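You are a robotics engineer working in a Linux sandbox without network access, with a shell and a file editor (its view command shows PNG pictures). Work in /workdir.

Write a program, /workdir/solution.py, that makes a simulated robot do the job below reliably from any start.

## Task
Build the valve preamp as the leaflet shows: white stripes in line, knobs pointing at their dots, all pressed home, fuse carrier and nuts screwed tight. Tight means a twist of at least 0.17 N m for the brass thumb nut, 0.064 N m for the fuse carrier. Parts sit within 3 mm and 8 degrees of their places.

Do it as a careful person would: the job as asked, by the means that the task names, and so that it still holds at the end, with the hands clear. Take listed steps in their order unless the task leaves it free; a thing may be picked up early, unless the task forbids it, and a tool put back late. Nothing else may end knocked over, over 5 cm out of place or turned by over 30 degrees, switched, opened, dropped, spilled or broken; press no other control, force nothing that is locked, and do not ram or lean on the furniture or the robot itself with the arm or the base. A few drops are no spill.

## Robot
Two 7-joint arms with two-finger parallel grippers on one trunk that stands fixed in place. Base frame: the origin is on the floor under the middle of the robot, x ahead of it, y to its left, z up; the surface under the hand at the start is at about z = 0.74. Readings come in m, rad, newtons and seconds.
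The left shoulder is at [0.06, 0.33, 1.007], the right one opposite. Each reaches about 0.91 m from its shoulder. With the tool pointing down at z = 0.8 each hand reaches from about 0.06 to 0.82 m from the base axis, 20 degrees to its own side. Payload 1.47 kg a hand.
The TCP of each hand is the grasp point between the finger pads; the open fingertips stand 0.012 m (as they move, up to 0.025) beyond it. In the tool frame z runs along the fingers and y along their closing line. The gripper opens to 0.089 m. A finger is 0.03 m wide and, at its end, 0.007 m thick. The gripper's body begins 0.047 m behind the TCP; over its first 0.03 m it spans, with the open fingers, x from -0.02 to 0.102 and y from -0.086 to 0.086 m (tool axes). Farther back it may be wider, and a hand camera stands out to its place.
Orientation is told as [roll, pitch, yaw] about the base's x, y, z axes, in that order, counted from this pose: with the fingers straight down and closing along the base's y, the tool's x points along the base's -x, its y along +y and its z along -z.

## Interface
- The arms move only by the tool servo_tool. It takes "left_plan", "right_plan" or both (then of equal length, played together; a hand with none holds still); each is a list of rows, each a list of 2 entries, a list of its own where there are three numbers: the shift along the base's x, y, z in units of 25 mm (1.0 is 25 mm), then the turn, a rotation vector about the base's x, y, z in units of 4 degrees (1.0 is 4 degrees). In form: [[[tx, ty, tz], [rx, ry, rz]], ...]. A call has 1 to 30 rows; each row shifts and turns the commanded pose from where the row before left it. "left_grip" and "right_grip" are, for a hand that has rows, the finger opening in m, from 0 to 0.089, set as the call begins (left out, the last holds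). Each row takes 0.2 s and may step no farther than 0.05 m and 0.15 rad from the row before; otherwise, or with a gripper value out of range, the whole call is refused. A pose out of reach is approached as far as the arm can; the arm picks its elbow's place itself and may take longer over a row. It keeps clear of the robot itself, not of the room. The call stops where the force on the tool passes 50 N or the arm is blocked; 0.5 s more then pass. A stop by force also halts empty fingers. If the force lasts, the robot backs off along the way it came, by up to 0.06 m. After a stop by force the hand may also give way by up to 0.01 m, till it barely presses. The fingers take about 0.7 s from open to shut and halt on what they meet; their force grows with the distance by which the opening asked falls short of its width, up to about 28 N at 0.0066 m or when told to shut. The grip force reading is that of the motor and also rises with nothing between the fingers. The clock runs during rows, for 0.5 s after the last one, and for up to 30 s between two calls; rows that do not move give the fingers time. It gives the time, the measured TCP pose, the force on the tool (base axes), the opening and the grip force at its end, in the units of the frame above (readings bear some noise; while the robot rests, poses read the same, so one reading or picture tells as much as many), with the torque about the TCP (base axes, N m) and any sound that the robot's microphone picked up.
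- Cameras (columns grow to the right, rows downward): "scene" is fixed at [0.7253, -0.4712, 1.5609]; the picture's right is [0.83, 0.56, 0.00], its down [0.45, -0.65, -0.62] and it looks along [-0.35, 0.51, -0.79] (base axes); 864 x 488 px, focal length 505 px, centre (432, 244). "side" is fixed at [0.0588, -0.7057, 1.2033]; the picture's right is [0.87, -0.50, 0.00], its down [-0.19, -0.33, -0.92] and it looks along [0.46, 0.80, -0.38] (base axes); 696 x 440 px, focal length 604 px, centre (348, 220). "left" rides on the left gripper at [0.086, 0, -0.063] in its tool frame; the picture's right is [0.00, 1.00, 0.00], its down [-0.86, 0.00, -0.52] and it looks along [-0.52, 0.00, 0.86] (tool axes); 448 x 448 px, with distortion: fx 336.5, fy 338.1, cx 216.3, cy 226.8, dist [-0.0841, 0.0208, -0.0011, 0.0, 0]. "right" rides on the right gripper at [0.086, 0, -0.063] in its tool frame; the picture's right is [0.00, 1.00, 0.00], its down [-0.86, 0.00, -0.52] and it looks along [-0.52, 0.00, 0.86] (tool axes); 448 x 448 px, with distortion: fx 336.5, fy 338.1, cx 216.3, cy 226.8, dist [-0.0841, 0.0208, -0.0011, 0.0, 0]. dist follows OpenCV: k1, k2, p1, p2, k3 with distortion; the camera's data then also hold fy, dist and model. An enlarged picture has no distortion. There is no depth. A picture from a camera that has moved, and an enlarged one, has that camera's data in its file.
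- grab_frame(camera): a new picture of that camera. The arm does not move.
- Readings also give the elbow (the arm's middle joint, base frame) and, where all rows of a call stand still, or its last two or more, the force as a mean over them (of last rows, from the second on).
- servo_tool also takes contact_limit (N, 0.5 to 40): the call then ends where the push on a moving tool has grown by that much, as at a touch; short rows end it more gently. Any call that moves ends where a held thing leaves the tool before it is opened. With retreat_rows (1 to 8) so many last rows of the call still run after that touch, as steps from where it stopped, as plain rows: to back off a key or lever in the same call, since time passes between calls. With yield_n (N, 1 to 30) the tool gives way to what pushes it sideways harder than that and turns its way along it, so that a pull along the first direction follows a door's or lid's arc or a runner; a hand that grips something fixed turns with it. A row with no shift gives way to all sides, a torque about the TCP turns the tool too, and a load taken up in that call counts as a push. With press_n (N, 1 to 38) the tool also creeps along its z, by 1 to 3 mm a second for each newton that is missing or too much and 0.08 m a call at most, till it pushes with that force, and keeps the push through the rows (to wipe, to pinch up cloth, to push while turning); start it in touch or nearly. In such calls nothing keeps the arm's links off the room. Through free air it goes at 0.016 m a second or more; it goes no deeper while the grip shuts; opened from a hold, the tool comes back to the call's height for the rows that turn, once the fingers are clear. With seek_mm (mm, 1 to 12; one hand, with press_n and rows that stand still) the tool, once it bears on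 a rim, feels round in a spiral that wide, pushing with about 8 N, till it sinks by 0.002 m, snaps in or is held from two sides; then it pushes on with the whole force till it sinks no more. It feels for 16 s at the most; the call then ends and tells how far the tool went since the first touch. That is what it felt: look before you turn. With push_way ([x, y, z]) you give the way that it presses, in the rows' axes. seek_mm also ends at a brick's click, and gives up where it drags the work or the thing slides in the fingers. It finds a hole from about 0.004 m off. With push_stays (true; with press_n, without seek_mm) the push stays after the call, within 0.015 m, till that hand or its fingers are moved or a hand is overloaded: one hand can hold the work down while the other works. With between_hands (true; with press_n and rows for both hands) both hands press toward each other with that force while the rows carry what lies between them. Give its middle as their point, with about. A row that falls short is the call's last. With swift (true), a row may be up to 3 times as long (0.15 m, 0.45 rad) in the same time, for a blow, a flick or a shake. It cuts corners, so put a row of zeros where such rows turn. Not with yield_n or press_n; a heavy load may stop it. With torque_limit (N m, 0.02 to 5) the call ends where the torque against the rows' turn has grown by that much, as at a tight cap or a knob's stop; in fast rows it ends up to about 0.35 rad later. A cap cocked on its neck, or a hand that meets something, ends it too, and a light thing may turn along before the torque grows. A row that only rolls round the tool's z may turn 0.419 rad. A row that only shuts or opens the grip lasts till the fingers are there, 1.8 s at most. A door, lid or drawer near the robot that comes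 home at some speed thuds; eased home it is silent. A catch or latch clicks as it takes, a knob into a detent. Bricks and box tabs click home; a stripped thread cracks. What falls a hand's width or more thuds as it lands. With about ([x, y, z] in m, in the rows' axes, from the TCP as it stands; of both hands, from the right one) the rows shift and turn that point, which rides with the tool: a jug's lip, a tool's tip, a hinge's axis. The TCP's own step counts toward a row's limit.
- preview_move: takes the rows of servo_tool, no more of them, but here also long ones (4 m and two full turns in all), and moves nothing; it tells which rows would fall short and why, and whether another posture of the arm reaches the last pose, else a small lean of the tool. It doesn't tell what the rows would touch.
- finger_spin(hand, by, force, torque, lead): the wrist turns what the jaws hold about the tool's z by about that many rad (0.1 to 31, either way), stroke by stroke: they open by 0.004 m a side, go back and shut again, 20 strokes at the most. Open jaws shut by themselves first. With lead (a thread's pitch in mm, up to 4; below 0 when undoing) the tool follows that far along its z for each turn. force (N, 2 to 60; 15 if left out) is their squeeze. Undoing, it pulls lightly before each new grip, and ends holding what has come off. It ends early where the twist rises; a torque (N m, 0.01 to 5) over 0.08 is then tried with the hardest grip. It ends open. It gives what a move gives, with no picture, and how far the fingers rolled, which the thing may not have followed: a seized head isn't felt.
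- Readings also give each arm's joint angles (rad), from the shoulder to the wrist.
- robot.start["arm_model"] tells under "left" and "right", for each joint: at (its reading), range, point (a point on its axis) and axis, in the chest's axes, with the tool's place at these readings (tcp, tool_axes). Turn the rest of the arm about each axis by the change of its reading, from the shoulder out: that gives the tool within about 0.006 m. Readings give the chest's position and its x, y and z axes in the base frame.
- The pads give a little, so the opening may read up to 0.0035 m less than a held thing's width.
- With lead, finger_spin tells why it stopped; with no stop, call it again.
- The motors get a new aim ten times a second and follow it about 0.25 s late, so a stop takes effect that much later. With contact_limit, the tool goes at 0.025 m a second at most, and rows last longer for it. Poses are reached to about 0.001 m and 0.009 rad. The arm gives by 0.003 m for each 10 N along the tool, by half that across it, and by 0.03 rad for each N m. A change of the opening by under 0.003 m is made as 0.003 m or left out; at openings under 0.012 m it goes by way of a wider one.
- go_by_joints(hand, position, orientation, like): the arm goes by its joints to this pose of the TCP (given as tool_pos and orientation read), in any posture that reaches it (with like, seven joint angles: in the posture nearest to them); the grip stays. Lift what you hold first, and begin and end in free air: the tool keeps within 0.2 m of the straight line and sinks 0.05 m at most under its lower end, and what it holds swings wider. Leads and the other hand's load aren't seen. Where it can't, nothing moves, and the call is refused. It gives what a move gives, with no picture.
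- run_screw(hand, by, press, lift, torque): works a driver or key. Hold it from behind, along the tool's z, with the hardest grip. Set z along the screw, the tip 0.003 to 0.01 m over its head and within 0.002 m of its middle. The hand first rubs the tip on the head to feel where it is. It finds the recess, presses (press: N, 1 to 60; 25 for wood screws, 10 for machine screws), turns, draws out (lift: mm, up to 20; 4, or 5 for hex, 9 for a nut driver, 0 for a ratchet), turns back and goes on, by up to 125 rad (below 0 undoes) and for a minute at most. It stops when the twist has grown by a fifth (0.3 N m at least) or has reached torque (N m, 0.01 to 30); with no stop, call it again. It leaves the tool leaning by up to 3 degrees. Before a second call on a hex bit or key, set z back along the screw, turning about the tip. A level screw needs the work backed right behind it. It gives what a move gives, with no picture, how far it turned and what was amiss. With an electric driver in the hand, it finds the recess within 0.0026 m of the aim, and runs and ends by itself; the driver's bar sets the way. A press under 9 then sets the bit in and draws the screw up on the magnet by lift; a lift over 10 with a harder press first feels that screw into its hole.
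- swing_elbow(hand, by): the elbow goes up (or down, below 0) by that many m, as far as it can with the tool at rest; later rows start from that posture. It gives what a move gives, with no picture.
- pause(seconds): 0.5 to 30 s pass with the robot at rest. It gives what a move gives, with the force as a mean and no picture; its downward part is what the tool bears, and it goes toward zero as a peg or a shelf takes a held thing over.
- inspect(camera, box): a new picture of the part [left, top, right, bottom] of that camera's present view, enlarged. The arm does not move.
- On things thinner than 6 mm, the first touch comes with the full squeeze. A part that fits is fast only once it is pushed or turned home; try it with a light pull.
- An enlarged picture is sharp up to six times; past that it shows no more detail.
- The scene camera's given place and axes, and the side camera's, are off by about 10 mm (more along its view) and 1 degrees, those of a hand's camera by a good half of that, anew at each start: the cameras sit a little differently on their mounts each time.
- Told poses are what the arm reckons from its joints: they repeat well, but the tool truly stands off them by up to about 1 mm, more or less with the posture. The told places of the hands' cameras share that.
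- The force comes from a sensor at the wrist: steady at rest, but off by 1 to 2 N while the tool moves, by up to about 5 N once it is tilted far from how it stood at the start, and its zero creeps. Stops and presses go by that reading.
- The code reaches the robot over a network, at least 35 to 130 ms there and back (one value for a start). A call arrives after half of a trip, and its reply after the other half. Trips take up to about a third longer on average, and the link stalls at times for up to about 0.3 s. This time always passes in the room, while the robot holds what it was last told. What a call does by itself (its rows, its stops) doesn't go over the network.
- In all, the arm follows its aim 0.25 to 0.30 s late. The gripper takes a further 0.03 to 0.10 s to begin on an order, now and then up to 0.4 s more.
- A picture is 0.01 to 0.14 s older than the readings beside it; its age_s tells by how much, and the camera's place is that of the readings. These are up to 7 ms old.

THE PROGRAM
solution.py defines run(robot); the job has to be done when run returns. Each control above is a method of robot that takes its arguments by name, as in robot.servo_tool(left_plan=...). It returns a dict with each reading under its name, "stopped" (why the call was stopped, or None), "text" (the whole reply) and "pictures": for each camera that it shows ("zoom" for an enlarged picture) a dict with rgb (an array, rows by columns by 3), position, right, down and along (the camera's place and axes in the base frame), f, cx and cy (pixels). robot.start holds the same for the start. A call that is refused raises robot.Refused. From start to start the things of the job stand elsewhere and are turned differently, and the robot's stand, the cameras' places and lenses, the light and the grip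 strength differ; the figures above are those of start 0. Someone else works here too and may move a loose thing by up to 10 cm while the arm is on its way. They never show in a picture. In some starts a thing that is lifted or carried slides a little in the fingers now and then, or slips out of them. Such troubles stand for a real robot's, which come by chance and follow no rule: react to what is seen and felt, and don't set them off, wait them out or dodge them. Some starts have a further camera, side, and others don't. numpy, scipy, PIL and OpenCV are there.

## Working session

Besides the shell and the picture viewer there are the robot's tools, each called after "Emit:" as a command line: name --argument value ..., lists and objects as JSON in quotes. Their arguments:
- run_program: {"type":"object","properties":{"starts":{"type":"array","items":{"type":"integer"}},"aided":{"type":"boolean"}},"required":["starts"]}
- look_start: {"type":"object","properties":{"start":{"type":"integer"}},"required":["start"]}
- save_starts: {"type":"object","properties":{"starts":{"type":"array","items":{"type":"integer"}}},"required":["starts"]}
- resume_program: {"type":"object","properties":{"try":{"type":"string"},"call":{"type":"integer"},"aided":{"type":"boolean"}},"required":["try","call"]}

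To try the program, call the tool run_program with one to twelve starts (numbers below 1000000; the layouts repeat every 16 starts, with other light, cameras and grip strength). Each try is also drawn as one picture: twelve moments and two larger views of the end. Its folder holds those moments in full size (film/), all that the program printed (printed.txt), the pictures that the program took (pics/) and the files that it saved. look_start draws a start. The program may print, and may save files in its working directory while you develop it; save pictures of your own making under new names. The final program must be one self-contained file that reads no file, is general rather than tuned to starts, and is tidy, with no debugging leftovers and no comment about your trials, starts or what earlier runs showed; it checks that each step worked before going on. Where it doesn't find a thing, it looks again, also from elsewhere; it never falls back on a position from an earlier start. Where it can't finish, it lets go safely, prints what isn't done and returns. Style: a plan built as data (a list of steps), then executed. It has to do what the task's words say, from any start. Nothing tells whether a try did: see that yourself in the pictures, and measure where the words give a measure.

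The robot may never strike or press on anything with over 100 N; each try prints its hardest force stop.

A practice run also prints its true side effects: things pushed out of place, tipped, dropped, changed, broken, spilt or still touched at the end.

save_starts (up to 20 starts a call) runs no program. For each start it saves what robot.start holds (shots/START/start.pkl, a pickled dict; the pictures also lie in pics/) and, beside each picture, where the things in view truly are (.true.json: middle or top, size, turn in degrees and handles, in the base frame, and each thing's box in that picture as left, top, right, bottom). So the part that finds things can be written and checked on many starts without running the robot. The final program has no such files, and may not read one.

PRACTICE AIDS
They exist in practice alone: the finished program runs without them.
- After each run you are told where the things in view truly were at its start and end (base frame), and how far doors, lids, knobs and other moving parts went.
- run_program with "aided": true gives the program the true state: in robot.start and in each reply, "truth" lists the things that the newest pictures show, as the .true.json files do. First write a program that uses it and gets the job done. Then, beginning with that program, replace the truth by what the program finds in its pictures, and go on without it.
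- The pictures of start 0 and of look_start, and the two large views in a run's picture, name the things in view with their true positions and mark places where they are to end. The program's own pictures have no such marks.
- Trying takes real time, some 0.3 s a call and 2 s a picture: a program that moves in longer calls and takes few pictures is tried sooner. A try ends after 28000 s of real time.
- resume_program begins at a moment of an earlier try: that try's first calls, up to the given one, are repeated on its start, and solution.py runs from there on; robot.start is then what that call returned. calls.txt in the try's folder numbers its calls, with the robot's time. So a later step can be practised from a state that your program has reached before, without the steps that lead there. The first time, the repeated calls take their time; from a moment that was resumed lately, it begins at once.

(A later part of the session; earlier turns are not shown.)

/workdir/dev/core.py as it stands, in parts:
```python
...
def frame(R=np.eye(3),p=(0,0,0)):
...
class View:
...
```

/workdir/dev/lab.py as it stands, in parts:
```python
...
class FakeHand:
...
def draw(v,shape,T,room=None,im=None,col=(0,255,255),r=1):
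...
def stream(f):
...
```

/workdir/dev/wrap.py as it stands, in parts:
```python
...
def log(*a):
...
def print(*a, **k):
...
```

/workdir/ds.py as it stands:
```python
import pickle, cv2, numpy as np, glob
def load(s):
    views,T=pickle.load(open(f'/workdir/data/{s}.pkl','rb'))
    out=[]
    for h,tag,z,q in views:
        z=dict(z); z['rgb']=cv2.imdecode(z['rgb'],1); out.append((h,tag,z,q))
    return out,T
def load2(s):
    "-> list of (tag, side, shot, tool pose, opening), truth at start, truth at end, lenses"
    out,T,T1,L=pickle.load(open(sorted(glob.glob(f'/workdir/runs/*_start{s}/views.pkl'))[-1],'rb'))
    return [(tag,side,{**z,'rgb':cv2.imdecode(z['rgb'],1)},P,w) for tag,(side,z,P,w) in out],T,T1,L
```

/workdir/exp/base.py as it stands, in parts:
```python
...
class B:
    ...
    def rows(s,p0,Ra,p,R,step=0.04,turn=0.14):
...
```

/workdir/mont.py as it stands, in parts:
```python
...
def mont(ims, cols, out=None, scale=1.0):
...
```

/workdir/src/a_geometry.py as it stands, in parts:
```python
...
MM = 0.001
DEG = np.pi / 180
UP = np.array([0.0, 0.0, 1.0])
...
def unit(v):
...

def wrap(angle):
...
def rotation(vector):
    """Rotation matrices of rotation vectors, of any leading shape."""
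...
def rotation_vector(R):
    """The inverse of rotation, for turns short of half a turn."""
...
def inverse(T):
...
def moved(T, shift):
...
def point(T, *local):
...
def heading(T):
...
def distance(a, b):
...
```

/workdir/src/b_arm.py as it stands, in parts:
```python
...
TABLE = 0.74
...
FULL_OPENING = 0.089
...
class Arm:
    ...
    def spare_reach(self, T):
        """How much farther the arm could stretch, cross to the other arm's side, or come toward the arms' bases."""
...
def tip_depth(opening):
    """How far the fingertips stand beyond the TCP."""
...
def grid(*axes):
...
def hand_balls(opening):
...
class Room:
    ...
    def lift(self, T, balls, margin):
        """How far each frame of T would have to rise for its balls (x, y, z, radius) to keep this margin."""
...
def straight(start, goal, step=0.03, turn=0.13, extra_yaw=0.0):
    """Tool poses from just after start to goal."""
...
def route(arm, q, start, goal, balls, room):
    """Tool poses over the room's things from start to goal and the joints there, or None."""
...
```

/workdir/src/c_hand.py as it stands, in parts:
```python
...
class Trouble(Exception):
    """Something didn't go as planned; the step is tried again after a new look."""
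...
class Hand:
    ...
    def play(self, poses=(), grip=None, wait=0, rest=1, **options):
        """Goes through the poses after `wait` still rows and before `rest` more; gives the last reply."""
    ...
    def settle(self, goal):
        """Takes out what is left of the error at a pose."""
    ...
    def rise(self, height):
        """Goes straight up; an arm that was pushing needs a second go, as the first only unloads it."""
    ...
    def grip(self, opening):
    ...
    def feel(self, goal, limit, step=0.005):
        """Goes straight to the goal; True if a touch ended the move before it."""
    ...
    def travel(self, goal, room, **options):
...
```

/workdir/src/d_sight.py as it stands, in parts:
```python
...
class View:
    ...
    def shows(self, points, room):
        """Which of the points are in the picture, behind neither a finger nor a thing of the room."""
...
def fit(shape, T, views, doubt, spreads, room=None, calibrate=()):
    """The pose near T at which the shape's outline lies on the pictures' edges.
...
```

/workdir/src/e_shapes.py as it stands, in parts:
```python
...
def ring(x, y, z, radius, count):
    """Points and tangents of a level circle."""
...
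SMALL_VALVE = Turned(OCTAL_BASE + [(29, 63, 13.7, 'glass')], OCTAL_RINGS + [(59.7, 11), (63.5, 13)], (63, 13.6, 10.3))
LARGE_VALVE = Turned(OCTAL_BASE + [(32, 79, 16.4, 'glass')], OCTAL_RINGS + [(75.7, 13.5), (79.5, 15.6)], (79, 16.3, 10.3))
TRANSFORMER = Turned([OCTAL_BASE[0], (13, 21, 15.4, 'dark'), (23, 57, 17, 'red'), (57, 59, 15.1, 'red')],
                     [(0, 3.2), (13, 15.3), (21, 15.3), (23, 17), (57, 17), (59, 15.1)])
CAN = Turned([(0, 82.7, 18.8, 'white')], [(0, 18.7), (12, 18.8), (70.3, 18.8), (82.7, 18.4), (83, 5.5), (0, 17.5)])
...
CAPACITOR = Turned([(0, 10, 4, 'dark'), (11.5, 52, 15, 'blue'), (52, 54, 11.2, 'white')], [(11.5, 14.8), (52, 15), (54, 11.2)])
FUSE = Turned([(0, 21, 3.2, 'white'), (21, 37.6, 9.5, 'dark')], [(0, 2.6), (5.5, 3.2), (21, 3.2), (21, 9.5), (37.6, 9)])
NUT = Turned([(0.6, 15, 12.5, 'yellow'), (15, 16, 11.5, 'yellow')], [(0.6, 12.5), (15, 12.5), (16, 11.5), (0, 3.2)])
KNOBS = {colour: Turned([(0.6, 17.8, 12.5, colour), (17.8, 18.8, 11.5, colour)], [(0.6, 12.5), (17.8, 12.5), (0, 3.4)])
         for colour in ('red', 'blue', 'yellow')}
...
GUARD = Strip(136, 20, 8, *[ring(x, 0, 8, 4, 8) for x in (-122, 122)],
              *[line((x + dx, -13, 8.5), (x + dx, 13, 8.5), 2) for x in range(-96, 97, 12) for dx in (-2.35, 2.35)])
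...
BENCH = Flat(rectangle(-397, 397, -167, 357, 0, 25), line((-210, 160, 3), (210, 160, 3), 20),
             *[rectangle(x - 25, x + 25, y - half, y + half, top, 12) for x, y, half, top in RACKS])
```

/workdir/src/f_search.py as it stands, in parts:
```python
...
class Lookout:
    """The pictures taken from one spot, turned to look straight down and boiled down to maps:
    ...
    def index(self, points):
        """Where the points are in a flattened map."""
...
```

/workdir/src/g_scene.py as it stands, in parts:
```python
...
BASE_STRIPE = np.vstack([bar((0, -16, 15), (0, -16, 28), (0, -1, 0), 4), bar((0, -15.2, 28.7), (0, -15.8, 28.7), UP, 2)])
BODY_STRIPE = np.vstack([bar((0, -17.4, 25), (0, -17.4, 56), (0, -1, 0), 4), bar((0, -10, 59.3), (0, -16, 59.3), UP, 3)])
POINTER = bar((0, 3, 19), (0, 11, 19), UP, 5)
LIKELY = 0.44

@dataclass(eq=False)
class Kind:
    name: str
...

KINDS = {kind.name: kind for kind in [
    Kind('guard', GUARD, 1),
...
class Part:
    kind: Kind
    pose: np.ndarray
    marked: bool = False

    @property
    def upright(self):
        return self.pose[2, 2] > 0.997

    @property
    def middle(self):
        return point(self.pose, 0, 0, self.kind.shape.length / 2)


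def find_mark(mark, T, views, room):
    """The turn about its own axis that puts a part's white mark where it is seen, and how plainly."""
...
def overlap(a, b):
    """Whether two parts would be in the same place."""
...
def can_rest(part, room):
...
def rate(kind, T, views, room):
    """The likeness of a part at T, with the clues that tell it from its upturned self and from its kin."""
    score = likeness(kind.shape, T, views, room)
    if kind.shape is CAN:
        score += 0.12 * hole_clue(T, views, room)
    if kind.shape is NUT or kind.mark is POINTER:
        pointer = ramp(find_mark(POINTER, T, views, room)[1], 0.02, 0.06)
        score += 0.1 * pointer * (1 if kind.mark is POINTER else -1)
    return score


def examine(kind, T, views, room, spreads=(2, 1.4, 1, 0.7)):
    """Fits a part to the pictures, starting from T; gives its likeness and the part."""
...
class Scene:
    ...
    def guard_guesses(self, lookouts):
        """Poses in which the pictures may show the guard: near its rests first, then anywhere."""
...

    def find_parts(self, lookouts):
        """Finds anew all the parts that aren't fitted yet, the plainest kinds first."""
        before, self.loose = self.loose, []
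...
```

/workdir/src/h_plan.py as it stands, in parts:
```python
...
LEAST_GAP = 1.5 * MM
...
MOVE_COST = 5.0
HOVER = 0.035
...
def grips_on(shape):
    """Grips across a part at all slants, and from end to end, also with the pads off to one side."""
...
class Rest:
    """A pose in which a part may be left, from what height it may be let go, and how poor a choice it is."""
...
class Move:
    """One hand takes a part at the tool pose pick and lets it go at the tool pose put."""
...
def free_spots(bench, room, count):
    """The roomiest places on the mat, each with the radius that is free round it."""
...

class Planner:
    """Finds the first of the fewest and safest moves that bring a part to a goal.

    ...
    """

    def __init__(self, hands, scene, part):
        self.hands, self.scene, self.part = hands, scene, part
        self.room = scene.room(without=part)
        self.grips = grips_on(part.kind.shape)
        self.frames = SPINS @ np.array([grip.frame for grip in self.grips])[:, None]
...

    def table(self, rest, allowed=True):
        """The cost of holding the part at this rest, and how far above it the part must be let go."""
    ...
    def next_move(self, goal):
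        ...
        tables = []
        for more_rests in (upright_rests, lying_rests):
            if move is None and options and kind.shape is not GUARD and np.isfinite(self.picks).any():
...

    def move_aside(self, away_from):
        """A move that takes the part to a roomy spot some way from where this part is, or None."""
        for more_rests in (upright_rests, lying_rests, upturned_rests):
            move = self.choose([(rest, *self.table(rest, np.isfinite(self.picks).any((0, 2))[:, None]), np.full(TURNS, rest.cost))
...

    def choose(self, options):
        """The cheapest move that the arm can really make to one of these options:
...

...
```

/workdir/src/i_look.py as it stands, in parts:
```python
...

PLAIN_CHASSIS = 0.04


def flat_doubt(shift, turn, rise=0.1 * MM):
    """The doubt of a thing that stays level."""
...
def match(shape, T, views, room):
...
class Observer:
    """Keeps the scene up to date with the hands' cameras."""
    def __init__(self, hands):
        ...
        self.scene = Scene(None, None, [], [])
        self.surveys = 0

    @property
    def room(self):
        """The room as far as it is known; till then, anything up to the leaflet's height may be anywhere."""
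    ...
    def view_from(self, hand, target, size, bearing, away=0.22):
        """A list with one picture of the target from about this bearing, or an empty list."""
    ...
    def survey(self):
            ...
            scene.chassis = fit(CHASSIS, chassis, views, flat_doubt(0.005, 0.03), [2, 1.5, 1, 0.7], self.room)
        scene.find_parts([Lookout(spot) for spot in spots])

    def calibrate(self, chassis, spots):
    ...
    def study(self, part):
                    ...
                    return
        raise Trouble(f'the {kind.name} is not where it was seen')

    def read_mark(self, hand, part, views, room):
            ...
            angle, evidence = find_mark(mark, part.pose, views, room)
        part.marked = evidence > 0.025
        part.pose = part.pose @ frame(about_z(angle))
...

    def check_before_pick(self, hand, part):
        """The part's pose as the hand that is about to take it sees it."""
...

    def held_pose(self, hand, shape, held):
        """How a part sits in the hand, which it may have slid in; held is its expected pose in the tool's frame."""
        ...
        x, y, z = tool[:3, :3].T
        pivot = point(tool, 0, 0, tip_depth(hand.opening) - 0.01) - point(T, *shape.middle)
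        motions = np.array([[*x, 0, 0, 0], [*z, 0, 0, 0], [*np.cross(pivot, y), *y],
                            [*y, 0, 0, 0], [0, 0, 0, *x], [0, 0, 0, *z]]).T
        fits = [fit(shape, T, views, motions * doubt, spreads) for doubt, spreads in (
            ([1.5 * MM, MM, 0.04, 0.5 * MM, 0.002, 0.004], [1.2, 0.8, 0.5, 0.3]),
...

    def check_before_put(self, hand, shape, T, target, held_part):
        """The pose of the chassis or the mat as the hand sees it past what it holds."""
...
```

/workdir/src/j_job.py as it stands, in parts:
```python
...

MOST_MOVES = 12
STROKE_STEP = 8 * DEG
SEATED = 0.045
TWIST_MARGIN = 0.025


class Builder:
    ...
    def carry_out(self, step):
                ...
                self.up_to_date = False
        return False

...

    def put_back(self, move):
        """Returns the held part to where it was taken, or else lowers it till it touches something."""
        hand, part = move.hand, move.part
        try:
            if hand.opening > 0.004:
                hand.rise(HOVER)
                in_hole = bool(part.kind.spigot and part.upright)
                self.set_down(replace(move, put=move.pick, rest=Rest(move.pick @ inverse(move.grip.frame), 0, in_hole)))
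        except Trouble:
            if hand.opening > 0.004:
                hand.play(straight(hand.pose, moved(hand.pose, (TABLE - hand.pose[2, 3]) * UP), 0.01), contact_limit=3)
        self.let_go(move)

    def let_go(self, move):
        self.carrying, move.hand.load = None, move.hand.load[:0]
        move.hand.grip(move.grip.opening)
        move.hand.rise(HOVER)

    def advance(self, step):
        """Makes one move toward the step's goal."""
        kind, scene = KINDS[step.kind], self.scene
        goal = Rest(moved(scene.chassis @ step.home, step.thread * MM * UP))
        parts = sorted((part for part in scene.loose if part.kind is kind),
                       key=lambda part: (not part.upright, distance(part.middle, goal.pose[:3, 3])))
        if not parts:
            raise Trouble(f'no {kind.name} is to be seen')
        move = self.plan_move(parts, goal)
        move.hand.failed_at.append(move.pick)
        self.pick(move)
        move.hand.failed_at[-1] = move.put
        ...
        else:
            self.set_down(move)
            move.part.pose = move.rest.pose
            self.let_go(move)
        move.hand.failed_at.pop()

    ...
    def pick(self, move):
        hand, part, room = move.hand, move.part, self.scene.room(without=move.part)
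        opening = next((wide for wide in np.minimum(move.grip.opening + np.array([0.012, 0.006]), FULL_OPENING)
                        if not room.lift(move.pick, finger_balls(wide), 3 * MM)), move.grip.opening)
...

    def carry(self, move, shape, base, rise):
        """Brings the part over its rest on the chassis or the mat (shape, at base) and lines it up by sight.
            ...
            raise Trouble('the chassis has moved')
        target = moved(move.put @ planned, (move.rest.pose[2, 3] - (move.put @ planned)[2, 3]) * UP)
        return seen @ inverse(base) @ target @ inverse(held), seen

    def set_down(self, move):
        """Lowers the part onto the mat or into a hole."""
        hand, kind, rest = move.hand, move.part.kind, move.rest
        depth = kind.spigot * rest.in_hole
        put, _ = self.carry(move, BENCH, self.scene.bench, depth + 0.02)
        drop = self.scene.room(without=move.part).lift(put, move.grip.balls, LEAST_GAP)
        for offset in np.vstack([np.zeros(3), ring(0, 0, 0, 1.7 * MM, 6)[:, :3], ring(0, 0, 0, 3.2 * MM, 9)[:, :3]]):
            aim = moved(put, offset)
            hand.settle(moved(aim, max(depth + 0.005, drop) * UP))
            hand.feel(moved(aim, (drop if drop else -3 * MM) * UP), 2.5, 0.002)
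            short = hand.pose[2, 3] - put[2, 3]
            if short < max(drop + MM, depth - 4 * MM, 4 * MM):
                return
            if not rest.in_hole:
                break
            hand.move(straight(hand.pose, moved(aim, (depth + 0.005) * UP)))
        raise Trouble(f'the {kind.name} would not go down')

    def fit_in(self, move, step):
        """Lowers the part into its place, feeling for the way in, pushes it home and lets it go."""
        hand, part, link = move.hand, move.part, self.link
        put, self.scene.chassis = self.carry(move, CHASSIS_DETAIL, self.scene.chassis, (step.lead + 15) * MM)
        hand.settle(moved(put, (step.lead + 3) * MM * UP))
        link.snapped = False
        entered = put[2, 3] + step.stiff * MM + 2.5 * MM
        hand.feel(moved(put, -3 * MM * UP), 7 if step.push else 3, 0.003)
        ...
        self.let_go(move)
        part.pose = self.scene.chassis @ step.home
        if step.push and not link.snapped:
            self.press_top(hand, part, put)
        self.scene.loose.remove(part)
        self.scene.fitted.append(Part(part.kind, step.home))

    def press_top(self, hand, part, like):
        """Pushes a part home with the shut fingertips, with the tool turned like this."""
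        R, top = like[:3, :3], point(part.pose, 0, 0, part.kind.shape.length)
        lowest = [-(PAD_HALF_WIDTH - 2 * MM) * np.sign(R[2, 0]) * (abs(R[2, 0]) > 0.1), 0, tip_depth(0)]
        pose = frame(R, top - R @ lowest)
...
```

```bash
cd /workdir; cat > dev/t_holes.py <<'E'
import sys,glob,re,numpy as np
np.set_printoptions(precision=1,suppress=True,linewidth=200)
for d in sorted(glob.glob('/workdir/runs/'+sys.argv[1]+'*'),key=lambda d:int(d.split('start')[-1])):
    L=open(d+'/log.txt').read().split('\n'); hole=False
    for i,l in enumerate(L):
        if 'plan_move' in l: hole='hole=True' in l; pm=l
        if 'carry put' in l and hole:
            put=[float(x) for x in re.findall(r'-?[\d.]+',l.split('put')[1])[:6]]; pk=[]
            for m in L[i+1:i+90]:
                if '_grip' in m or '!!!' in m: break
                if "2.5}" in m: pk.append([float(x) for x in re.findall(r'-?[\d.]+',m.split('} (')[1])[:3]])
            if not pk: continue
            pk=np.array(pk)-put[:3]; lean=np.array(put[4:6]); t=np.hypot(*lean); u=np.array([-lean[1],lean[0]])/(t+1e-9); v=np.array([-u[1],u[0]])
            print(d.split('start')[-1],l.split()[0],' '.join(pm.split()[3:6])[:18],'tilt %.0f'%t,'n',len(pk),'last along %.1f across %.1f z %.1f'%(pk[-1,:2]@u,pk[-1,:2]@v,pk[-1,2]),'|',L[i-2].split('held_pose')[-1][:-5],'|',L[i-1].split('check_before_put')[-1][:-5])
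E
python dev/t_holes.py 034
```

```text
0 [430 left transformer w tilt 60 n 3 last along -1.4 across -0.0 z -0.6 |  d [1.2 0.5 1.1] r [0.  0.3 0. ] [0.85, 0.85] |  d [-0.   0.5 -0. ] yaw -0.01 match 0.70
0 [526 right fuse carrier tilt 30 n 1 last along -0.2 across 0.3 z 4.8 |  d [ 1.7 -0.1 -0.3] r [ 0.   0.4 -0. ] [0.81, 0.8] |  d [-0.1  0.6  0. ] yaw 0.01 match 0.76
1 [149 left small valve tilt 44 n 4 last along -0.9 across -1.2 z 0.7 |  d [-0.3  0.4  0.7] r [ 0.  -1.  -0.1] [0.73, 0.74] |  d [ 0.5  0.  -0. ] yaw -0.01 match 0.74
1 [457 left transformer w tilt 53 n 5 last along 1.3 across -1.5 z -0.7 |  d [ 0.9  0.8 -0.1] r [-0.   0.6  0.1] [0.75, 0.74] |  d [-0.2  1.3 -0. ] yaw -0.05 match 0.65
1 [562 right fuse carrier tilt 31 n 1 last along 0.3 across -0.2 z 6.6 |  d [ 0.6 -0.6 -0.7] r [ 0.   0.7 -0. ] [0.77, 0.79] |  d [-0.5  0.7  0.1] yaw 0.16 match 0.87
2 [400 left transformer w tilt 60 n 2 last along 0.7 across 0.3 z 8.9 |  d [-0.4  1.   0.6] r [-0.  -0.1  0. ] [0.75, 0.75] |  d [-0.3  0.2 -0. ] yaw 0.00 match 0.79
2 [501 right fuse carrier tilt 30 n 1 last along 0.3 across -0.8 z 6.7 |  d [-0.6  0.3 -1. ] r [-0.   0.1  0. ] [0.79, 0.78] |  d [-0.1 -0.3 -0. ] yaw 0.01 match 0.87
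4 [395 right transformer  tilt 61 n 16 last along -1.8 across -3.2 z 14.1 |  d [ 0.1 -0.5 -0.5] r [-0.  -1.1 -0.1] [0.84, 0.47] |  d [-0.3 -1.2 -0. ] yaw -0.06 match 0.77
4 [462 right transformer  tilt 31 n 1 last along 0.1 across -0.3 z 0.1 |  d [-0.1 -0.5 -1.8] r [-0.1 -2.5 -0.6] [0.79, 0.82] |  d [-0.6 -0.1  0. ] yaw 0.01 match 0.73
4 [552 right transformer  tilt 61 n 1 last along 0.3 across -0.5 z 0.3 |  d [-0.6 -0.8 -0.4] r [ 0.  -0.8  0. ] [0.84, 0.83] |  d [-0.  -1.2 -0. ] yaw -0.06 match 0.76
4 [618 right fuse carrier tilt 39 n 1 last along -0.1 across 0.2 z 9.3 |  d [-0.9  0.3 -0.4] r [-0.  1.  0.] [0.8, 0.82] |  d [-1.3 -0.8  0.1] yaw -0.03 match 0.81
5 [150 left small valve tilt 13 n 1 last along 0.9 across 0.7 z 0.7 |  d [-0.3 -0.  -0.7] r [ 0.  -1.7 -0. ] [0.65, 0.64] |  d [-0.   0.6 -0.1] yaw -0.03 match 0.82
5 [503 right transformer  tilt 46 n 1 last along 0.3 across -0.5 z 0.0 |  d [-1.2 -0.2  0.2] r [-0.  -0.6 -0. ] [0.79, 0.8] |  d [-1.8 -0.9  0. ] yaw -0.01 match 0.74
5 [636 left transformer w tilt 60 n 1 last along -0.7 across 0.3 z -1.3 |  d [ 1.4 -1.1  1.3] r [-0.  -0.1 -0. ] [0.82, 0.82] |  d [-1.5 -0.4  0. ] yaw 0.02 match 0.72
5 [729 right fuse carrier tilt 30 n 1 last along 0.0 across -0.5 z 4.7 |  d [ 0.4 -0.2 -1. ] r [ 0.   0.2 -0. ] [0.76, 0.75] |  d [-0.1 -0.6  0.1] yaw -0.18 match 0.75
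6 [424 left transformer w tilt 30 n 5 last along 2.1 across -1.2 z -0.3 |  d [-1.1 -0.6  1.1] r [ 0.  -0.4 -0. ] [0.79, 0.79] |  d [ 0.5 -0.7 -0.1] yaw -0.05 match 0.82
7 [146 left small valve tilt 31 n 1 last along 0.5 across 0.5 z 1.0 |  d [0.7 0.1 0.2] r [ 0.   0.6 -0. ] [0.7, 0.72] |  d [-0.5 -0.6  0.1] yaw -0.03 match 0.79
7 [420 left transformer w tilt 59 n 1 last along 0.2 across 1.0 z 0.3 |  d [ 0.4 -0.9  1.4] r [-0.   0.6 -0. ] [0.85, 0.85] |  d [-3.2 -0.2  0. ] yaw -0.15 match 0.77
8 [173 left small valve tilt 30 n 1 last along 0.1 across -0.5 z -0.1 |  d [0.5 0.7 1.7] r [ 0.  -0.3 -0. ] [0.63, 0.59] |  d [-0.5  0.3 -0. ] yaw -0.06 match 0.84
8 [237 left small valve tilt 33 n 1 last along 0.3 across -0.2 z -0.7 |  d [ 1.   0.4 -0.7] r [ 0.  3. -0.] [0.59, 0.53] |  d [-0.5  0.8 -0. ] yaw -0.06 match 0.85
8 [545 left transformer w tilt 53 n 1 last along 0.9 across 0.3 z -0.3 |  d [-0.9  0.2 -0.9] r [-0.   1.2  0. ] [0.77, 0.78] |  d [-0.4  1.  -0. ] yaw -0.05 match 0.75
8 [635 right fuse carrier tilt 38 n 1 last along -0.3 across -0.7 z 9.1 |  d [-0.1 -0.6 -0.8] r [ 0.   0.2 -0. ] [0.79, 0.78] |  d [-0.1 -0.7  0. ] yaw -0.44 match 0.76
10 [112 left small valve tilt 57 n 5 last along 0.5 across -1.5 z 0.9 |  d [1.4 0.3 1.6] r [0.  3.3 0. ] [0.54, 0.4] |  d [-0.8  1.3 -0. ] yaw -0.06 match 0.76
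10 [193 left small valve tilt 45 n 5 last along 0.7 across 0.7 z 0.0 |  d [-1.2 -0.3  1.4] r [ 0.  -0.4 -0. ] [0.69, 0.67] |  d [-0.1  2.2 -0.1] yaw 0.00 match 0.79
10 [514 left transformer w tilt 53 n 1 last along 0.3 across 0.5 z -0.5 |  d [-0.2  0.6  0.1] r [ 0.  -0.8  0. ] [0.75, 0.75] |  d [-0.2  1.1 -0. ] yaw -0.04 match 0.73
12 [146 left small valve tilt 50 n 1 last along -0.6 across 0.3 z 1.9 |  d [1.  0.7 0.6] r [0.  2.5 0. ] [0.66, 0.67] |  d [ 0.5  0.5 -0. ] yaw -0.02 match 0.74
12 [421 left transformer w tilt 53 n 1 last along 0.4 across -0.3 z -0.3 |  d [ 0.  -0.3 -0.6] r [ 0.   0.9 -0. ] [0.73, 0.73] |  d [ 0.3  1.1 -0.1] yaw -0.01 match 0.74
12 [512 right fuse carrier tilt 29 n 1 last along -0.3 across 0.3 z 4.0 |  d [-0.1  0.6 -0.6] r [-0.  -0.7  0. ] [0.72, 0.73] |  d [ 0.1 -0.5  0.1] yaw -0.14 match 0.75
15 [148 left small valve tilt 57 n 1 last along 0.2 across 0.0 z 3.1 |  d [ 1.4 -0.4  1.4] r [-0.   2.5 -0. ] [0.64, 0.65] |  d [ 0.1  0.  -0. ] yaw 0.03 match 0.71
15 [510 left transformer w tilt 30 n 1 last along -0.1 across 1.0 z 0.2 |  d [-0.1  0.6  0.7] r [ 0.  -0.2 -0. ] [0.8, 0.8] |  d [-0.3  0.6 -0.1] yaw 0.05 match 0.80
15 [604 right fuse carrier tilt 30 n 1 last along 0.5 across -0.2 z 5.3 |  d [-0.4 -0.4 -0.9] r [ 0.  0. -0.] [0.72, 0.72] |  d [-0.1  0.5  0.1] yaw -0.01 match 0.72
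```

```bash
cd /workdir; python - <<'P'
def sub(p,*pairs):
    s=open(p).read()
    for a,b in zip(pairs[::2],pairs[1::2]):
        assert s.count(a)==1,(p,a,s.count(a)); s=s.replace(a,b)
    open(p,'w').write(s)
def between(p,a,b):
    s=open(p).read(); i=s.index(a); return s[i:s.index(b,i)] if b else s[i:]
g='src/g_scene.py'
sub(g,between(g,"KINDS = {kind.name","@dataclass(eq=False)\nclass Part"),'''# In the order in which they are sought, the plainest first; kinds that look alike are sought together.
FAMILIES = [
    [Kind('guard', GUARD, 1)],
    [Kind('capacitor', CAPACITOR, 2, None, 0.010)],
    [Kind('transformer', TRANSFORMER, 1, BODY_STRIPE, 0.013)],
    [Kind('red knob', KNOBS['red'], 1, POINTER)],
    [Kind('blue knob', KNOBS['blue'], 1, POINTER)],
    [Kind('yellow knob', KNOBS['yellow'], 1, POINTER), Kind('nut', NUT, 2)],
    [Kind('large valve', LARGE_VALVE, 1, BASE_STRIPE, 0.013)],
    [Kind('can', CAN, 2)],
    [Kind('small valve', SMALL_VALVE, 2, BASE_STRIPE, 0.013)],
    [Kind('fuse carrier', FUSE, 1, None, 0.021)]]
KINDS = {kind.name: kind for family in FAMILIES for kind in family}


''',
'''        score += 0.1 * pointer * (1 if kind.mark is POINTER else -1)
''','''        score += 0.1 * (pointer - (T[2, 2] > 0.9) * (1 - pointer) if kind.mark is POINTER else -pointer)
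''',
between(g,"    def find_parts",None),'''    def missing(self, kind):
        return kind.count - sum(part.kind is kind for part in self.fitted + self.loose)

    def find_parts(self, lookouts):
        """Finds anew all the parts that aren't fitted yet."""
        before, self.loose = self.loose, []
        bare = self.room()
        views = [view for lookout in lookouts for view in lookout.views]

        def candidates(kind, room):
            guesses = self.guard_guesses(lookouts) if kind.shape is GUARD else self.guesses(kind, lookouts, bare, room)
            return (examine(kind, pose, views, room) for pose in chain([old.pose for old in before if old.kind is kind], guesses))

        for family in FAMILIES:
            for _ in family:
                room = self.room()
                rated = chain(*[candidates(kind, room) for kind in family if self.missing(kind)])
                for score, part in rated if family[0].shape is GUARD else sorted(rated, key=lambda entry: -entry[0]):
                    if score > LIKELY and can_rest(part, room) and not any(overlap(part, other) for other in self.loose):
                        self.loose.append(part)
                        if not self.missing(part.kind):
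                            break
''')
i='src/i_look.py'
sub(i,'''        self.surveys = 0

''','''        self.surveys = 0
        self.puzzling = []

''','''        scene.find_parts([Lookout(spot) for spot in spots])
''','''        scene.find_parts([Lookout(spot) for spot in spots + [[view] for view in self.puzzling]])
        self.puzzling = []
''','''        raise Trouble(f'the {kind.name} is not where it was seen')
''','''        self.puzzling = views
        raise Trouble(f'the {kind.name} is not where it was seen')
''',
between(i,"        fits = [fit(shape, T, views, motions * doubt","    def check_before_put"),'''        narrow = motions * [1.5 * MM, MM, 0.04, 0.5 * MM, 0.002, 0.004], [1.2, 0.8, 0.5, 0.3]
        wide = motions * [5 * MM, 6 * MM, 0.12, 1.5 * MM, 0.006, 0.012], [5, 4, 3, 2, 1.2, 0.8, 0.5, 0.3]

        def attempt(start, limits, handicap):
            pose = fit(shape, start, views, *limits)
            return match(shape, pose, views, None) - handicap, pose

        attempts = [attempt(T, narrow, 0), attempt(T, wide, 0.03)]
        if max(score for score, _ in attempts) < 0.55:
            for turn, slide in grid(np.arange(-60, 61, 20) * DEG, [0, 0.01, 0.02]):
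                slid = frame(rotation(turn * y), pads) @ moved(T, -pads - slide * unit(UP - y[2] * y))
                attempts.append(attempt(slid, wide, 0.1))
        score, pose = max(attempts, key=lambda entry: entry[0])
        if score < 0.47:
            raise Trouble('what is held has shifted in the fingers')
        return inverse(tool) @ pose

''','''        pivot = point(tool, 0, 0, tip_depth(hand.opening) - 0.01) - point(T, *shape.middle)
        motions = np.array([[*x, 0, 0, 0], [*z, 0, 0, 0], [*np.cross(pivot, y), *y],''','''        pads = point(tool, 0, 0, tip_depth(hand.opening) - 0.01)
        motions = np.array([[*x, 0, 0, 0], [*z, 0, 0, 0], [*np.cross(pads - point(T, *shape.middle), y), *y],''')
P
cat dev/t_h2.py; grep -n "held_pose" runs/034_start5/log.txt | cut -c1-140
```

```text
from lab import *
ims=[]
for s in (0,1,2,4,5,6,7,8,10,12,15):
    d='/workdir/runs/034_start%d'%s
    E=list(stream(d+'/events.bin')); rows={row[0]:row for row in stream(d+'/views.bin')}; out=[]
    for i,(n,tag,k) in enumerate(E):
        if tag=='held':
            n,side,z,P,w,me=rows[n]; h=FakeHand(side); h.pose=P; h.opening=w; h.mount_error=me; v=View(dict(z,rgb=cv2.imdecode(z['rgb'],1)),h)
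            sh=KINDS[k['kind']].shape; m=match(sh,k['pose'],[v],None); dd=distance(point(k['pose'],*sh.middle),point(k['before'],*sh.middle))*1e3; a=np.linalg.norm(rotation_vector(k['pose'][:3,:3]@k['before'][:3,:3].T))/DEG
            if m<.6 or dd>3 or a>3:
                out.append('%d %s %.2f %.0fmm %.0fd'%(n,k['kind'][:5],m,dd,a))
                if dd>3 or a>3 or m<.5: im=draw(v,sh,k['pose']); cv2.putText(im,'%d:%d %.2f'%(s,n,m),(5,25),0,.9,(255,255,255),2); ims.append(im)
    print(s,*out,sep=' | ')
mont(ims[:15],5,'/workdir/v/a.png',.5)
69:[117 272s] held_pose d [-1.8  0.2 -2.1] r [-0.  -0.3 -0. ] [0.68, 0.67] 0.0s
102:[149 348s] held_pose d [-0.3 -0.  -0.7] r [ 0.  -1.7 -0. ] [0.65, 0.64] 0.0s
137:[185 444s] held_pose d [-0.4 -0.3 -1.7] r [ 0.  -0.4  0. ] [0.65, 0.65] 0.0s
169:[217 530s] held_pose d [0.1 0.2 0.3] r [-0.   0.1  0. ] [0.77, 0.78] 0.0s
203:[249 610s] held_pose d [-1.1 -0.4 -0.3] r [ 0.  -0.3 -0. ] [0.75, 0.73] 0.0s
235:[281 686s] held_pose d [ 0.2 -0.6 -0.5] r [-0.  -1.7 -0. ] [0.77, 0.76] 0.0s
266:[311 766s] held_pose d [ 0.1 -1.2  0.2] r [ 0.   1.1 -0.1] [0.73, 0.75] 0.0s
296:[341 838s] held_pose d [-1.4  0.1  0.1] r [ 0.  -0.5  0. ] [0.83, 0.83] 0.0s
326:[370 913s] held_pose d [ 1.   0.7 -0.7] r [ 0.  -0.3  0. ] [0.78, 0.76] 0.1s
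356:[399 998s] held_pose d [ 0.9 -0.7 -0.3] r [-0.  -0.2 -0. ] [0.82, 0.82] 0.0s
421:[502 1232s] held_pose d [-1.2 -0.2  0.2] r [-0.  -0.6 -0. ] [0.79, 0.8] 0.0s
451:[533 1309s] held_pose d [-4.1  1.9  0. ] r [-0.  -0.8 -0. ] [0.32, 0.41] 0.0s
463:[543 1344s] held_pose d [-9.  -0.4 -3. ] r [ 0.1 -6.9  0. ] [0.32, 0.48] 0.0s
517:[635 1518s] held_pose d [ 1.4 -1.1  1.3] r [-0.  -0.1 -0. ] [0.82, 0.82] 0.0s
549:[668 1598s] held_pose d [0.7 1.  0.1] r [-0.   0.3  0. ] [0.75, 0.75] 0.0s
581:[699 1681s] held_pose d [1.  0.6 0.5] r [-0.   0.2  0. ] [0.75, 0.76] 0.0s
610:[728 1752s] held_pose d [ 0.4 -0.2 -1. ] r [ 0.   0.2 -0. ] [0.76, 0.75] 0.0s
639:[757 1822s] held_pose d [ 0.5  0.2 -0. ] r [-0.  -0.1  0. ] [0.67, 0.65] 0.0s
762:[917 2193s] held_pose d [-0.8  0.   0.2] r [ 0.  -0.2 -0. ] [0.68, 0.68] 0.0s
794:[949 2274s] held_pose d [-4.2  0.1  9.7] r [0.  9.3 0. ] [0.79, 0.85] 0.0s
827:[983 2359s] held_pose d [-1.1 -0.5 -0.8] r [ 0.  -0.4  0. ] [0.74, 0.7] 0.0s
862:[1018 2453s] held_pose d [ 1.4 -1.  -1.4] r [-0.   4.9  0. ] [0.69, 0.74] 0.0s
897:[1053 2549s] held_pose d [ 2.  -1.1 -1.8] r [-0.   4.3  0. ] [0.72, 0.76] 0.0s
930:[1085 2635s] held_pose d [-1.2 -0.1 -0.9] r [ 0. -0. -0.] [0.89, 0.89] 0.0s
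960:[1114 2711s] held_pose d [-0.1 -0.7 -0.2] r [-0. -0. -0.] [0.81, 0.79] 0.1s
1178:[1404 3495s] held_pose d [-0.7 -0.5 -0.5] r [-0.  -0.6 -0. ] [0.75, 0.76] 0.0s
```

```bash
cd /workdir/dev; export OMP_NUM_THREADS=1 OPENBLAS_NUM_THREADS=1; cat > t_h3.py <<'E'
from lab import *
ims=[]
for d in sorted(glob.glob('/workdir/runs/'+sys.argv[1]+'*')):
    E=list(stream(d+'/events.bin')); rows={row[0]:row for row in stream(d+'/views.bin')}; out=[]
    for i,(n,tag,k) in enumerate(E):
        if tag=='held':
            n,side,z,P,w,me=rows[n]; h=FakeHand(side); h.pose=P; h.opening=w; h.mount_error=me; v=View(dict(z,rgb=cv2.imdecode(z['rgb'],1)),h); h.zoom=lambda *a:v
            sh=KINDS[k['kind']].shape
            try: T=P@Observer.held_pose(None,h,sh,inverse(P)@k['before'])
            except Trouble: T=k['before']; out.append('LOST')
            m=match(sh,T,[v],None); dd=distance(point(T,*sh.middle),point(k['before'],*sh.middle))*1e3; a=np.linalg.norm(rotation_vector(T[:3,:3]@k['before'][:3,:3].T))/DEG
            if m<.58 or dd>3 or a>4:
                out.append('%d %s %.2f %.0fmm %.0fd'%(n,k['kind'][:5],m,dd,a))
                im=draw(v,sh,T); cv2.putText(im,'%s:%d %.2f'%(d.split('start')[-1],n,m),(5,25),0,.9,(255,255,255),2); ims.append(im)
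    print(d[-11:],*out,sep=' | ')
mont(ims[:15],5,'/workdir/v/a.png',.5)
E
python t_h3.py 034
```

```text
/034_start0
/034_start1
034_start10 | 111 small 0.54 1mm 3d
034_start12
034_start15 | 631 fuse  0.56 0mm 0d
/034_start2
/034_start3
/034_start4 | 180 large 0.58 2mm 0d | 787 yello 0.75 2mm 5d
/034_start5 | 533 trans 0.68 23mm 32d | 543 trans 0.82 28mm 32d | 949 red k 0.84 10mm 9d | 1018 blue  0.74 2mm 5d | 1053 yello 0.76 2mm 4d
/034_start6 | 1001 nut 0.75 4mm 1d
/034_start7
/034_start8 | 236 small 0.58 1mm 3d | 1180 nut 0.79 4mm 1d
```

View /workdir/v/a.png

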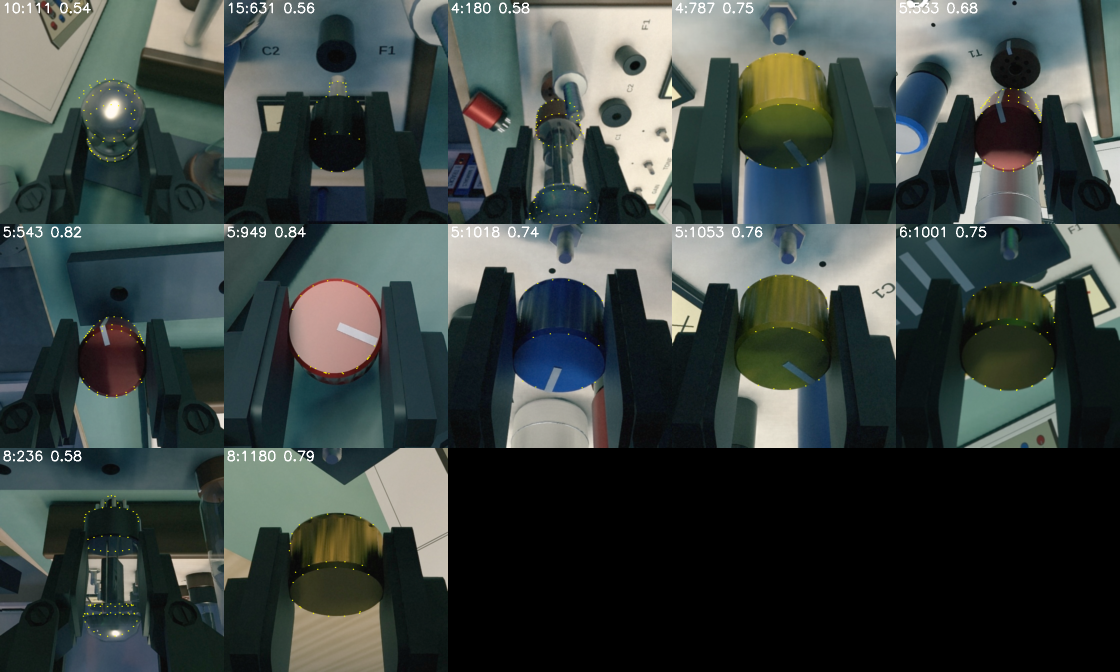

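```bash
cd /workdir; cat > dev/ed.py <<'P'
def sub(p,*pairs):
    p='/workdir/'+p; s=open(p).read()
    for a,b in zip(pairs[::2],pairs[1::2]):
        assert s.count(a)==1,(p,a,s.count(a)); s=s.replace(a,b)
    open(p,'w').write(s)
def between(p,a,b):
    s=open('/workdir/'+p).read(); i=s.index(a); return s[i:s.index(b,i)] if b else s[i:]
g,h,i,j,c='src/g_scene.py','src/h_plan.py','src/i_look.py','src/j_job.py','src/c_hand.py'
P
cd dev; python - <<'P'
from ed import *
sub(g,between(g,"        def candidates(kind, room):",None),'''        def candidates(kind, room):
            for old in before:
                if old.kind is kind:
                    yield examine(kind, old.pose, views, room)
            for pose in self.guard_guesses(lookouts) if kind.shape is GUARD else self.guesses(kind, lookouts, bare, room):
                score, part = examine(kind, pose, views, room)
                if can_rest(part, room):
                    yield score, part

        for family in FAMILIES:
            for _ in family:
                rated = chain(*[candidates(kind, self.room()) for kind in family if self.missing(kind)])
                for score, part in rated if family[0].shape is GUARD else sorted(rated, key=lambda entry: -entry[0]):
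                    if score > LIKELY and not any(overlap(part, other) for other in self.loose):
                        self.loose.append(part)
                        if not self.missing(part.kind):
                            break
''')
sub(i,between(i,"        room = self.room\n        if hand.opening","        return False"),'''        room = self.room
        for pose in poses:
            if hand.arm.spare_reach(pose) > 0.015 and not room.lift(pose, hand_balls(FULL_OPENING), 0.02):
                way = route(hand.arm, hand.joints, hand.pose, pose, hand.balls, room)
                if way:
                    hand.move(way[0], rest=2)
                    if hand.opening < FULL_OPENING - 0.003:
                        hand.grip(FULL_OPENING)
                    return True
''',
'''    def check_before_pick(''','''    def mark_error(self, hand, part):
        """How far the mark of a part in its place is turned from where it belongs, as far as it shows."""
        shape, mark, room, views = part.kind.shape, part.kind.mark, self.scene.room(without=part), []
        for bearing in heading(part.pose) + np.array([-90, -40, -140]) * DEG:
            views += self.view_from(hand, point(part.pose, *mark[:, :3].mean(0)), 0.075, bearing, 0.19)
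            if views:
                pose = fit(shape, part.pose, views, flat_doubt(MM, 1e-4, MM), [1.5, 1, 0.7, 0.5], room)
                angle, evidence = find_mark(mark, pose, views, room)
                if evidence > PLAIN_MARK:
                    return wrap(angle)
        return 0.0

    def check_before_pick(''',
"part.marked = evidence > 0.025","part.marked = evidence > PLAIN_MARK",
"PLAIN_CHASSIS = 0.04\n","PLAIN_CHASSIS = 0.04\nPLAIN_MARK = 0.025\n")
sub(h,'''    def __init__(self, hands, scene, part):''','''    def __init__(self, hands, scene, part, grips=None):''',
"self.grips = grips_on(part.kind.shape)","self.grips = grips or grips_on(part.kind.shape)",
'''    def choose(self, options):''','''    def way_down(self, origin):
        """A move that sets down the part, which the one hand holds by the one grip, or None."""
        (hand,), (grip,), kind = self.hands, self.grips, self.part.kind
        rests = [Rest(origin, 4 * MM)] if kind.shape is GUARD else [
            replace(rest, cost=rest.cost + MOVE_COST * rank + 1.5 * distance(origin[:3, 3], rest.pose[:3, 3]))
            for rank, more_rests in enumerate(RESTS) for rest in more_rests(kind, self.scene, self.room)]
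        moves = []
        for rest in rests:
            costs, drops = self.table(rest)
            moves += [(rest.cost + cost, Move(hand, self.part, grip, rest, hand.pose, moved(rest.pose @ T, drop * UP)))
                      for cost, drop, T in zip(costs[0, 0], drops[0], self.frames[0]) if np.isfinite(cost)]
        for _, move in sorted(moves, key=lambda entry: entry[0])[:60]:
            if route(hand.arm, hand.joints, hand.pose, move.put, np.vstack([hand.balls, move.load]), self.room):
                return move
        return None

    def choose(self, options):''',
'''class Planner:
''','''RESTS = (upright_rests, lying_rests, upturned_rests)


class Planner:
''',"        for more_rests in (upright_rests, lying_rests, upturned_rests):","        for more_rests in RESTS:",
"        for more_rests in (upright_rests, lying_rests):","        for more_rests in RESTS[:2]:")
sub(j,between(j,"    def put_back","    def let_go"),'''    def put_back(self, move):
        """Sets the held part down in a place that suits the way it sits in the fingers."""
        hand, part = move.hand, move.part
        try:
            hand.rise(HOVER)
            if hand.opening > 0.004:
                held = self.observer.held_pose(hand, part.kind.shape, inverse(move.grip.frame))
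                planner = Planner([hand], self.scene, part, [replace(move.grip, frame=inverse(held))])
                way_down = planner.way_down(move.pick @ inverse(move.grip.frame))
                if way_down is None:
                    raise Trouble(f'there is no place for the {part.kind.name}')
                hand.load = way_down.load
                self.set_down(way_down)
        except Trouble as trouble:
            print(trouble)
            if hand.opening > 0.004:
                self.lower_blindly(hand, self.scene.room(without=part))
        self.let_go(move)

    def lower_blindly(self, hand, room):
        """Lowers what the hand holds over a free spot of the mat, till it touches."""
        ways = (route(hand.arm, hand.joints, hand.pose, frame(hand.pose[:3, :3], place + 0.14 * UP), hand.balls, room)
                for place, _ in free_spots(self.scene.bench, room, 6))
        for way in filter(None, ways):
            hand.play(way[0])
            break
        hand.play(straight(hand.pose, moved(hand.pose, (TABLE - hand.pose[2, 3]) * UP), 0.01), contact_limit=3)

''',
'''            self.set_down(move)
            move.part.pose = move.rest.pose
''','''            self.set_down(move)
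''',
between(j,"        target = moved(move.put @ planned","    def fit_in"),'''        target = moved(move.put @ planned, (move.rest.pose[2, 3] - (move.put @ planned)[2, 3]) * UP)
        put = seen @ inverse(base) @ target @ inverse(held)
        if room.lift(put, move.grip.balls, 0) > move.rest.drop + 4 * MM or hand.arm.spare_reach(put) < 0:
            raise Trouble(f'the {part.kind.name} has shifted in the fingers')
        return put, seen

    def set_down(self, move):
        """Lowers the part onto the mat, or into a hole, which it feels for in ever wider rings."""
        hand, kind, rest = move.hand, move.part.kind, move.rest
        depth = kind.spigot * rest.in_hole
        for offsets in HOLE_SEARCH if rest.in_hole else [np.zeros((1, 3))]:
            put, _ = self.carry(move, BENCH, self.scene.bench, depth + 0.02)
            drop = self.scene.room(without=move.part).lift(put, move.grip.balls, LEAST_GAP)
            for aim in moved(put, offsets):
                hand.settle(moved(aim, max(depth + 0.005, drop) * UP))
                hand.feel(moved(aim, (drop if drop else -3 * MM) * UP), 2.5, 0.002)
                if hand.pose[2, 3] - put[2, 3] < max(drop + MM, depth - 6 * MM, 4 * MM):
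                    move.part.pose = rest.pose
                    return
                hand.move(straight(hand.pose, moved(hand.pose, 0.005 * UP)))
        raise Trouble(f'the {kind.name} would not go down')

''',
'''        hand, part = move.hand, move.part
        hand.travel(moved(move.put, rise * UP), self.scene.room(without=part), rest=2)''','''        hand, part, room = move.hand, move.part, self.scene.room(without=move.part)
        hand.travel(moved(move.put, rise * UP), room, rest=2)''',
'''        hand.settle(moved(put, (step.lead + 3) * MM * UP))
        link.snapped = False
''','''        hand.settle(moved(put, (step.lead + 3) * MM * UP))
        part.pose, link.snapped = self.scene.chassis @ step.home, False
''',
'''        part.pose = self.scene.chassis @ step.home
        if step.push and not link.snapped:
            self.press_top(hand, part, put)
''','''        if step.push and not link.snapped:
            self.press_top(hand, part, put)
        if part.kind.mark is not None:
            error = self.observer.mark_error(hand, part)
            if abs(error) > MARK_PLAY + part.refitted * DEG:
                print(f'{step.name}: its mark is {error / DEG:.0f} degrees off; fitting it anew')
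                part.refitted += 1
                return
''',
"MOST_MOVES = 12\n","""MOST_MOVES = 12
MARK_PLAY = 4.5 * DEG
HOLE_SEARCH = [np.vstack([np.zeros(3), ring(0, 0, 0, 1.4 * MM, 6)[:, :3]]),
               ring(0, 0, 0, 2.4 * MM, 11)[:, :3], ring(0, 0, 0, 3.5 * MM, 14)[:, :3]]
""")
sub(g,"    marked: bool = False\n","    marked: bool = False\n    refitted: int = 0\n")
P
```

```text
(no output)
```

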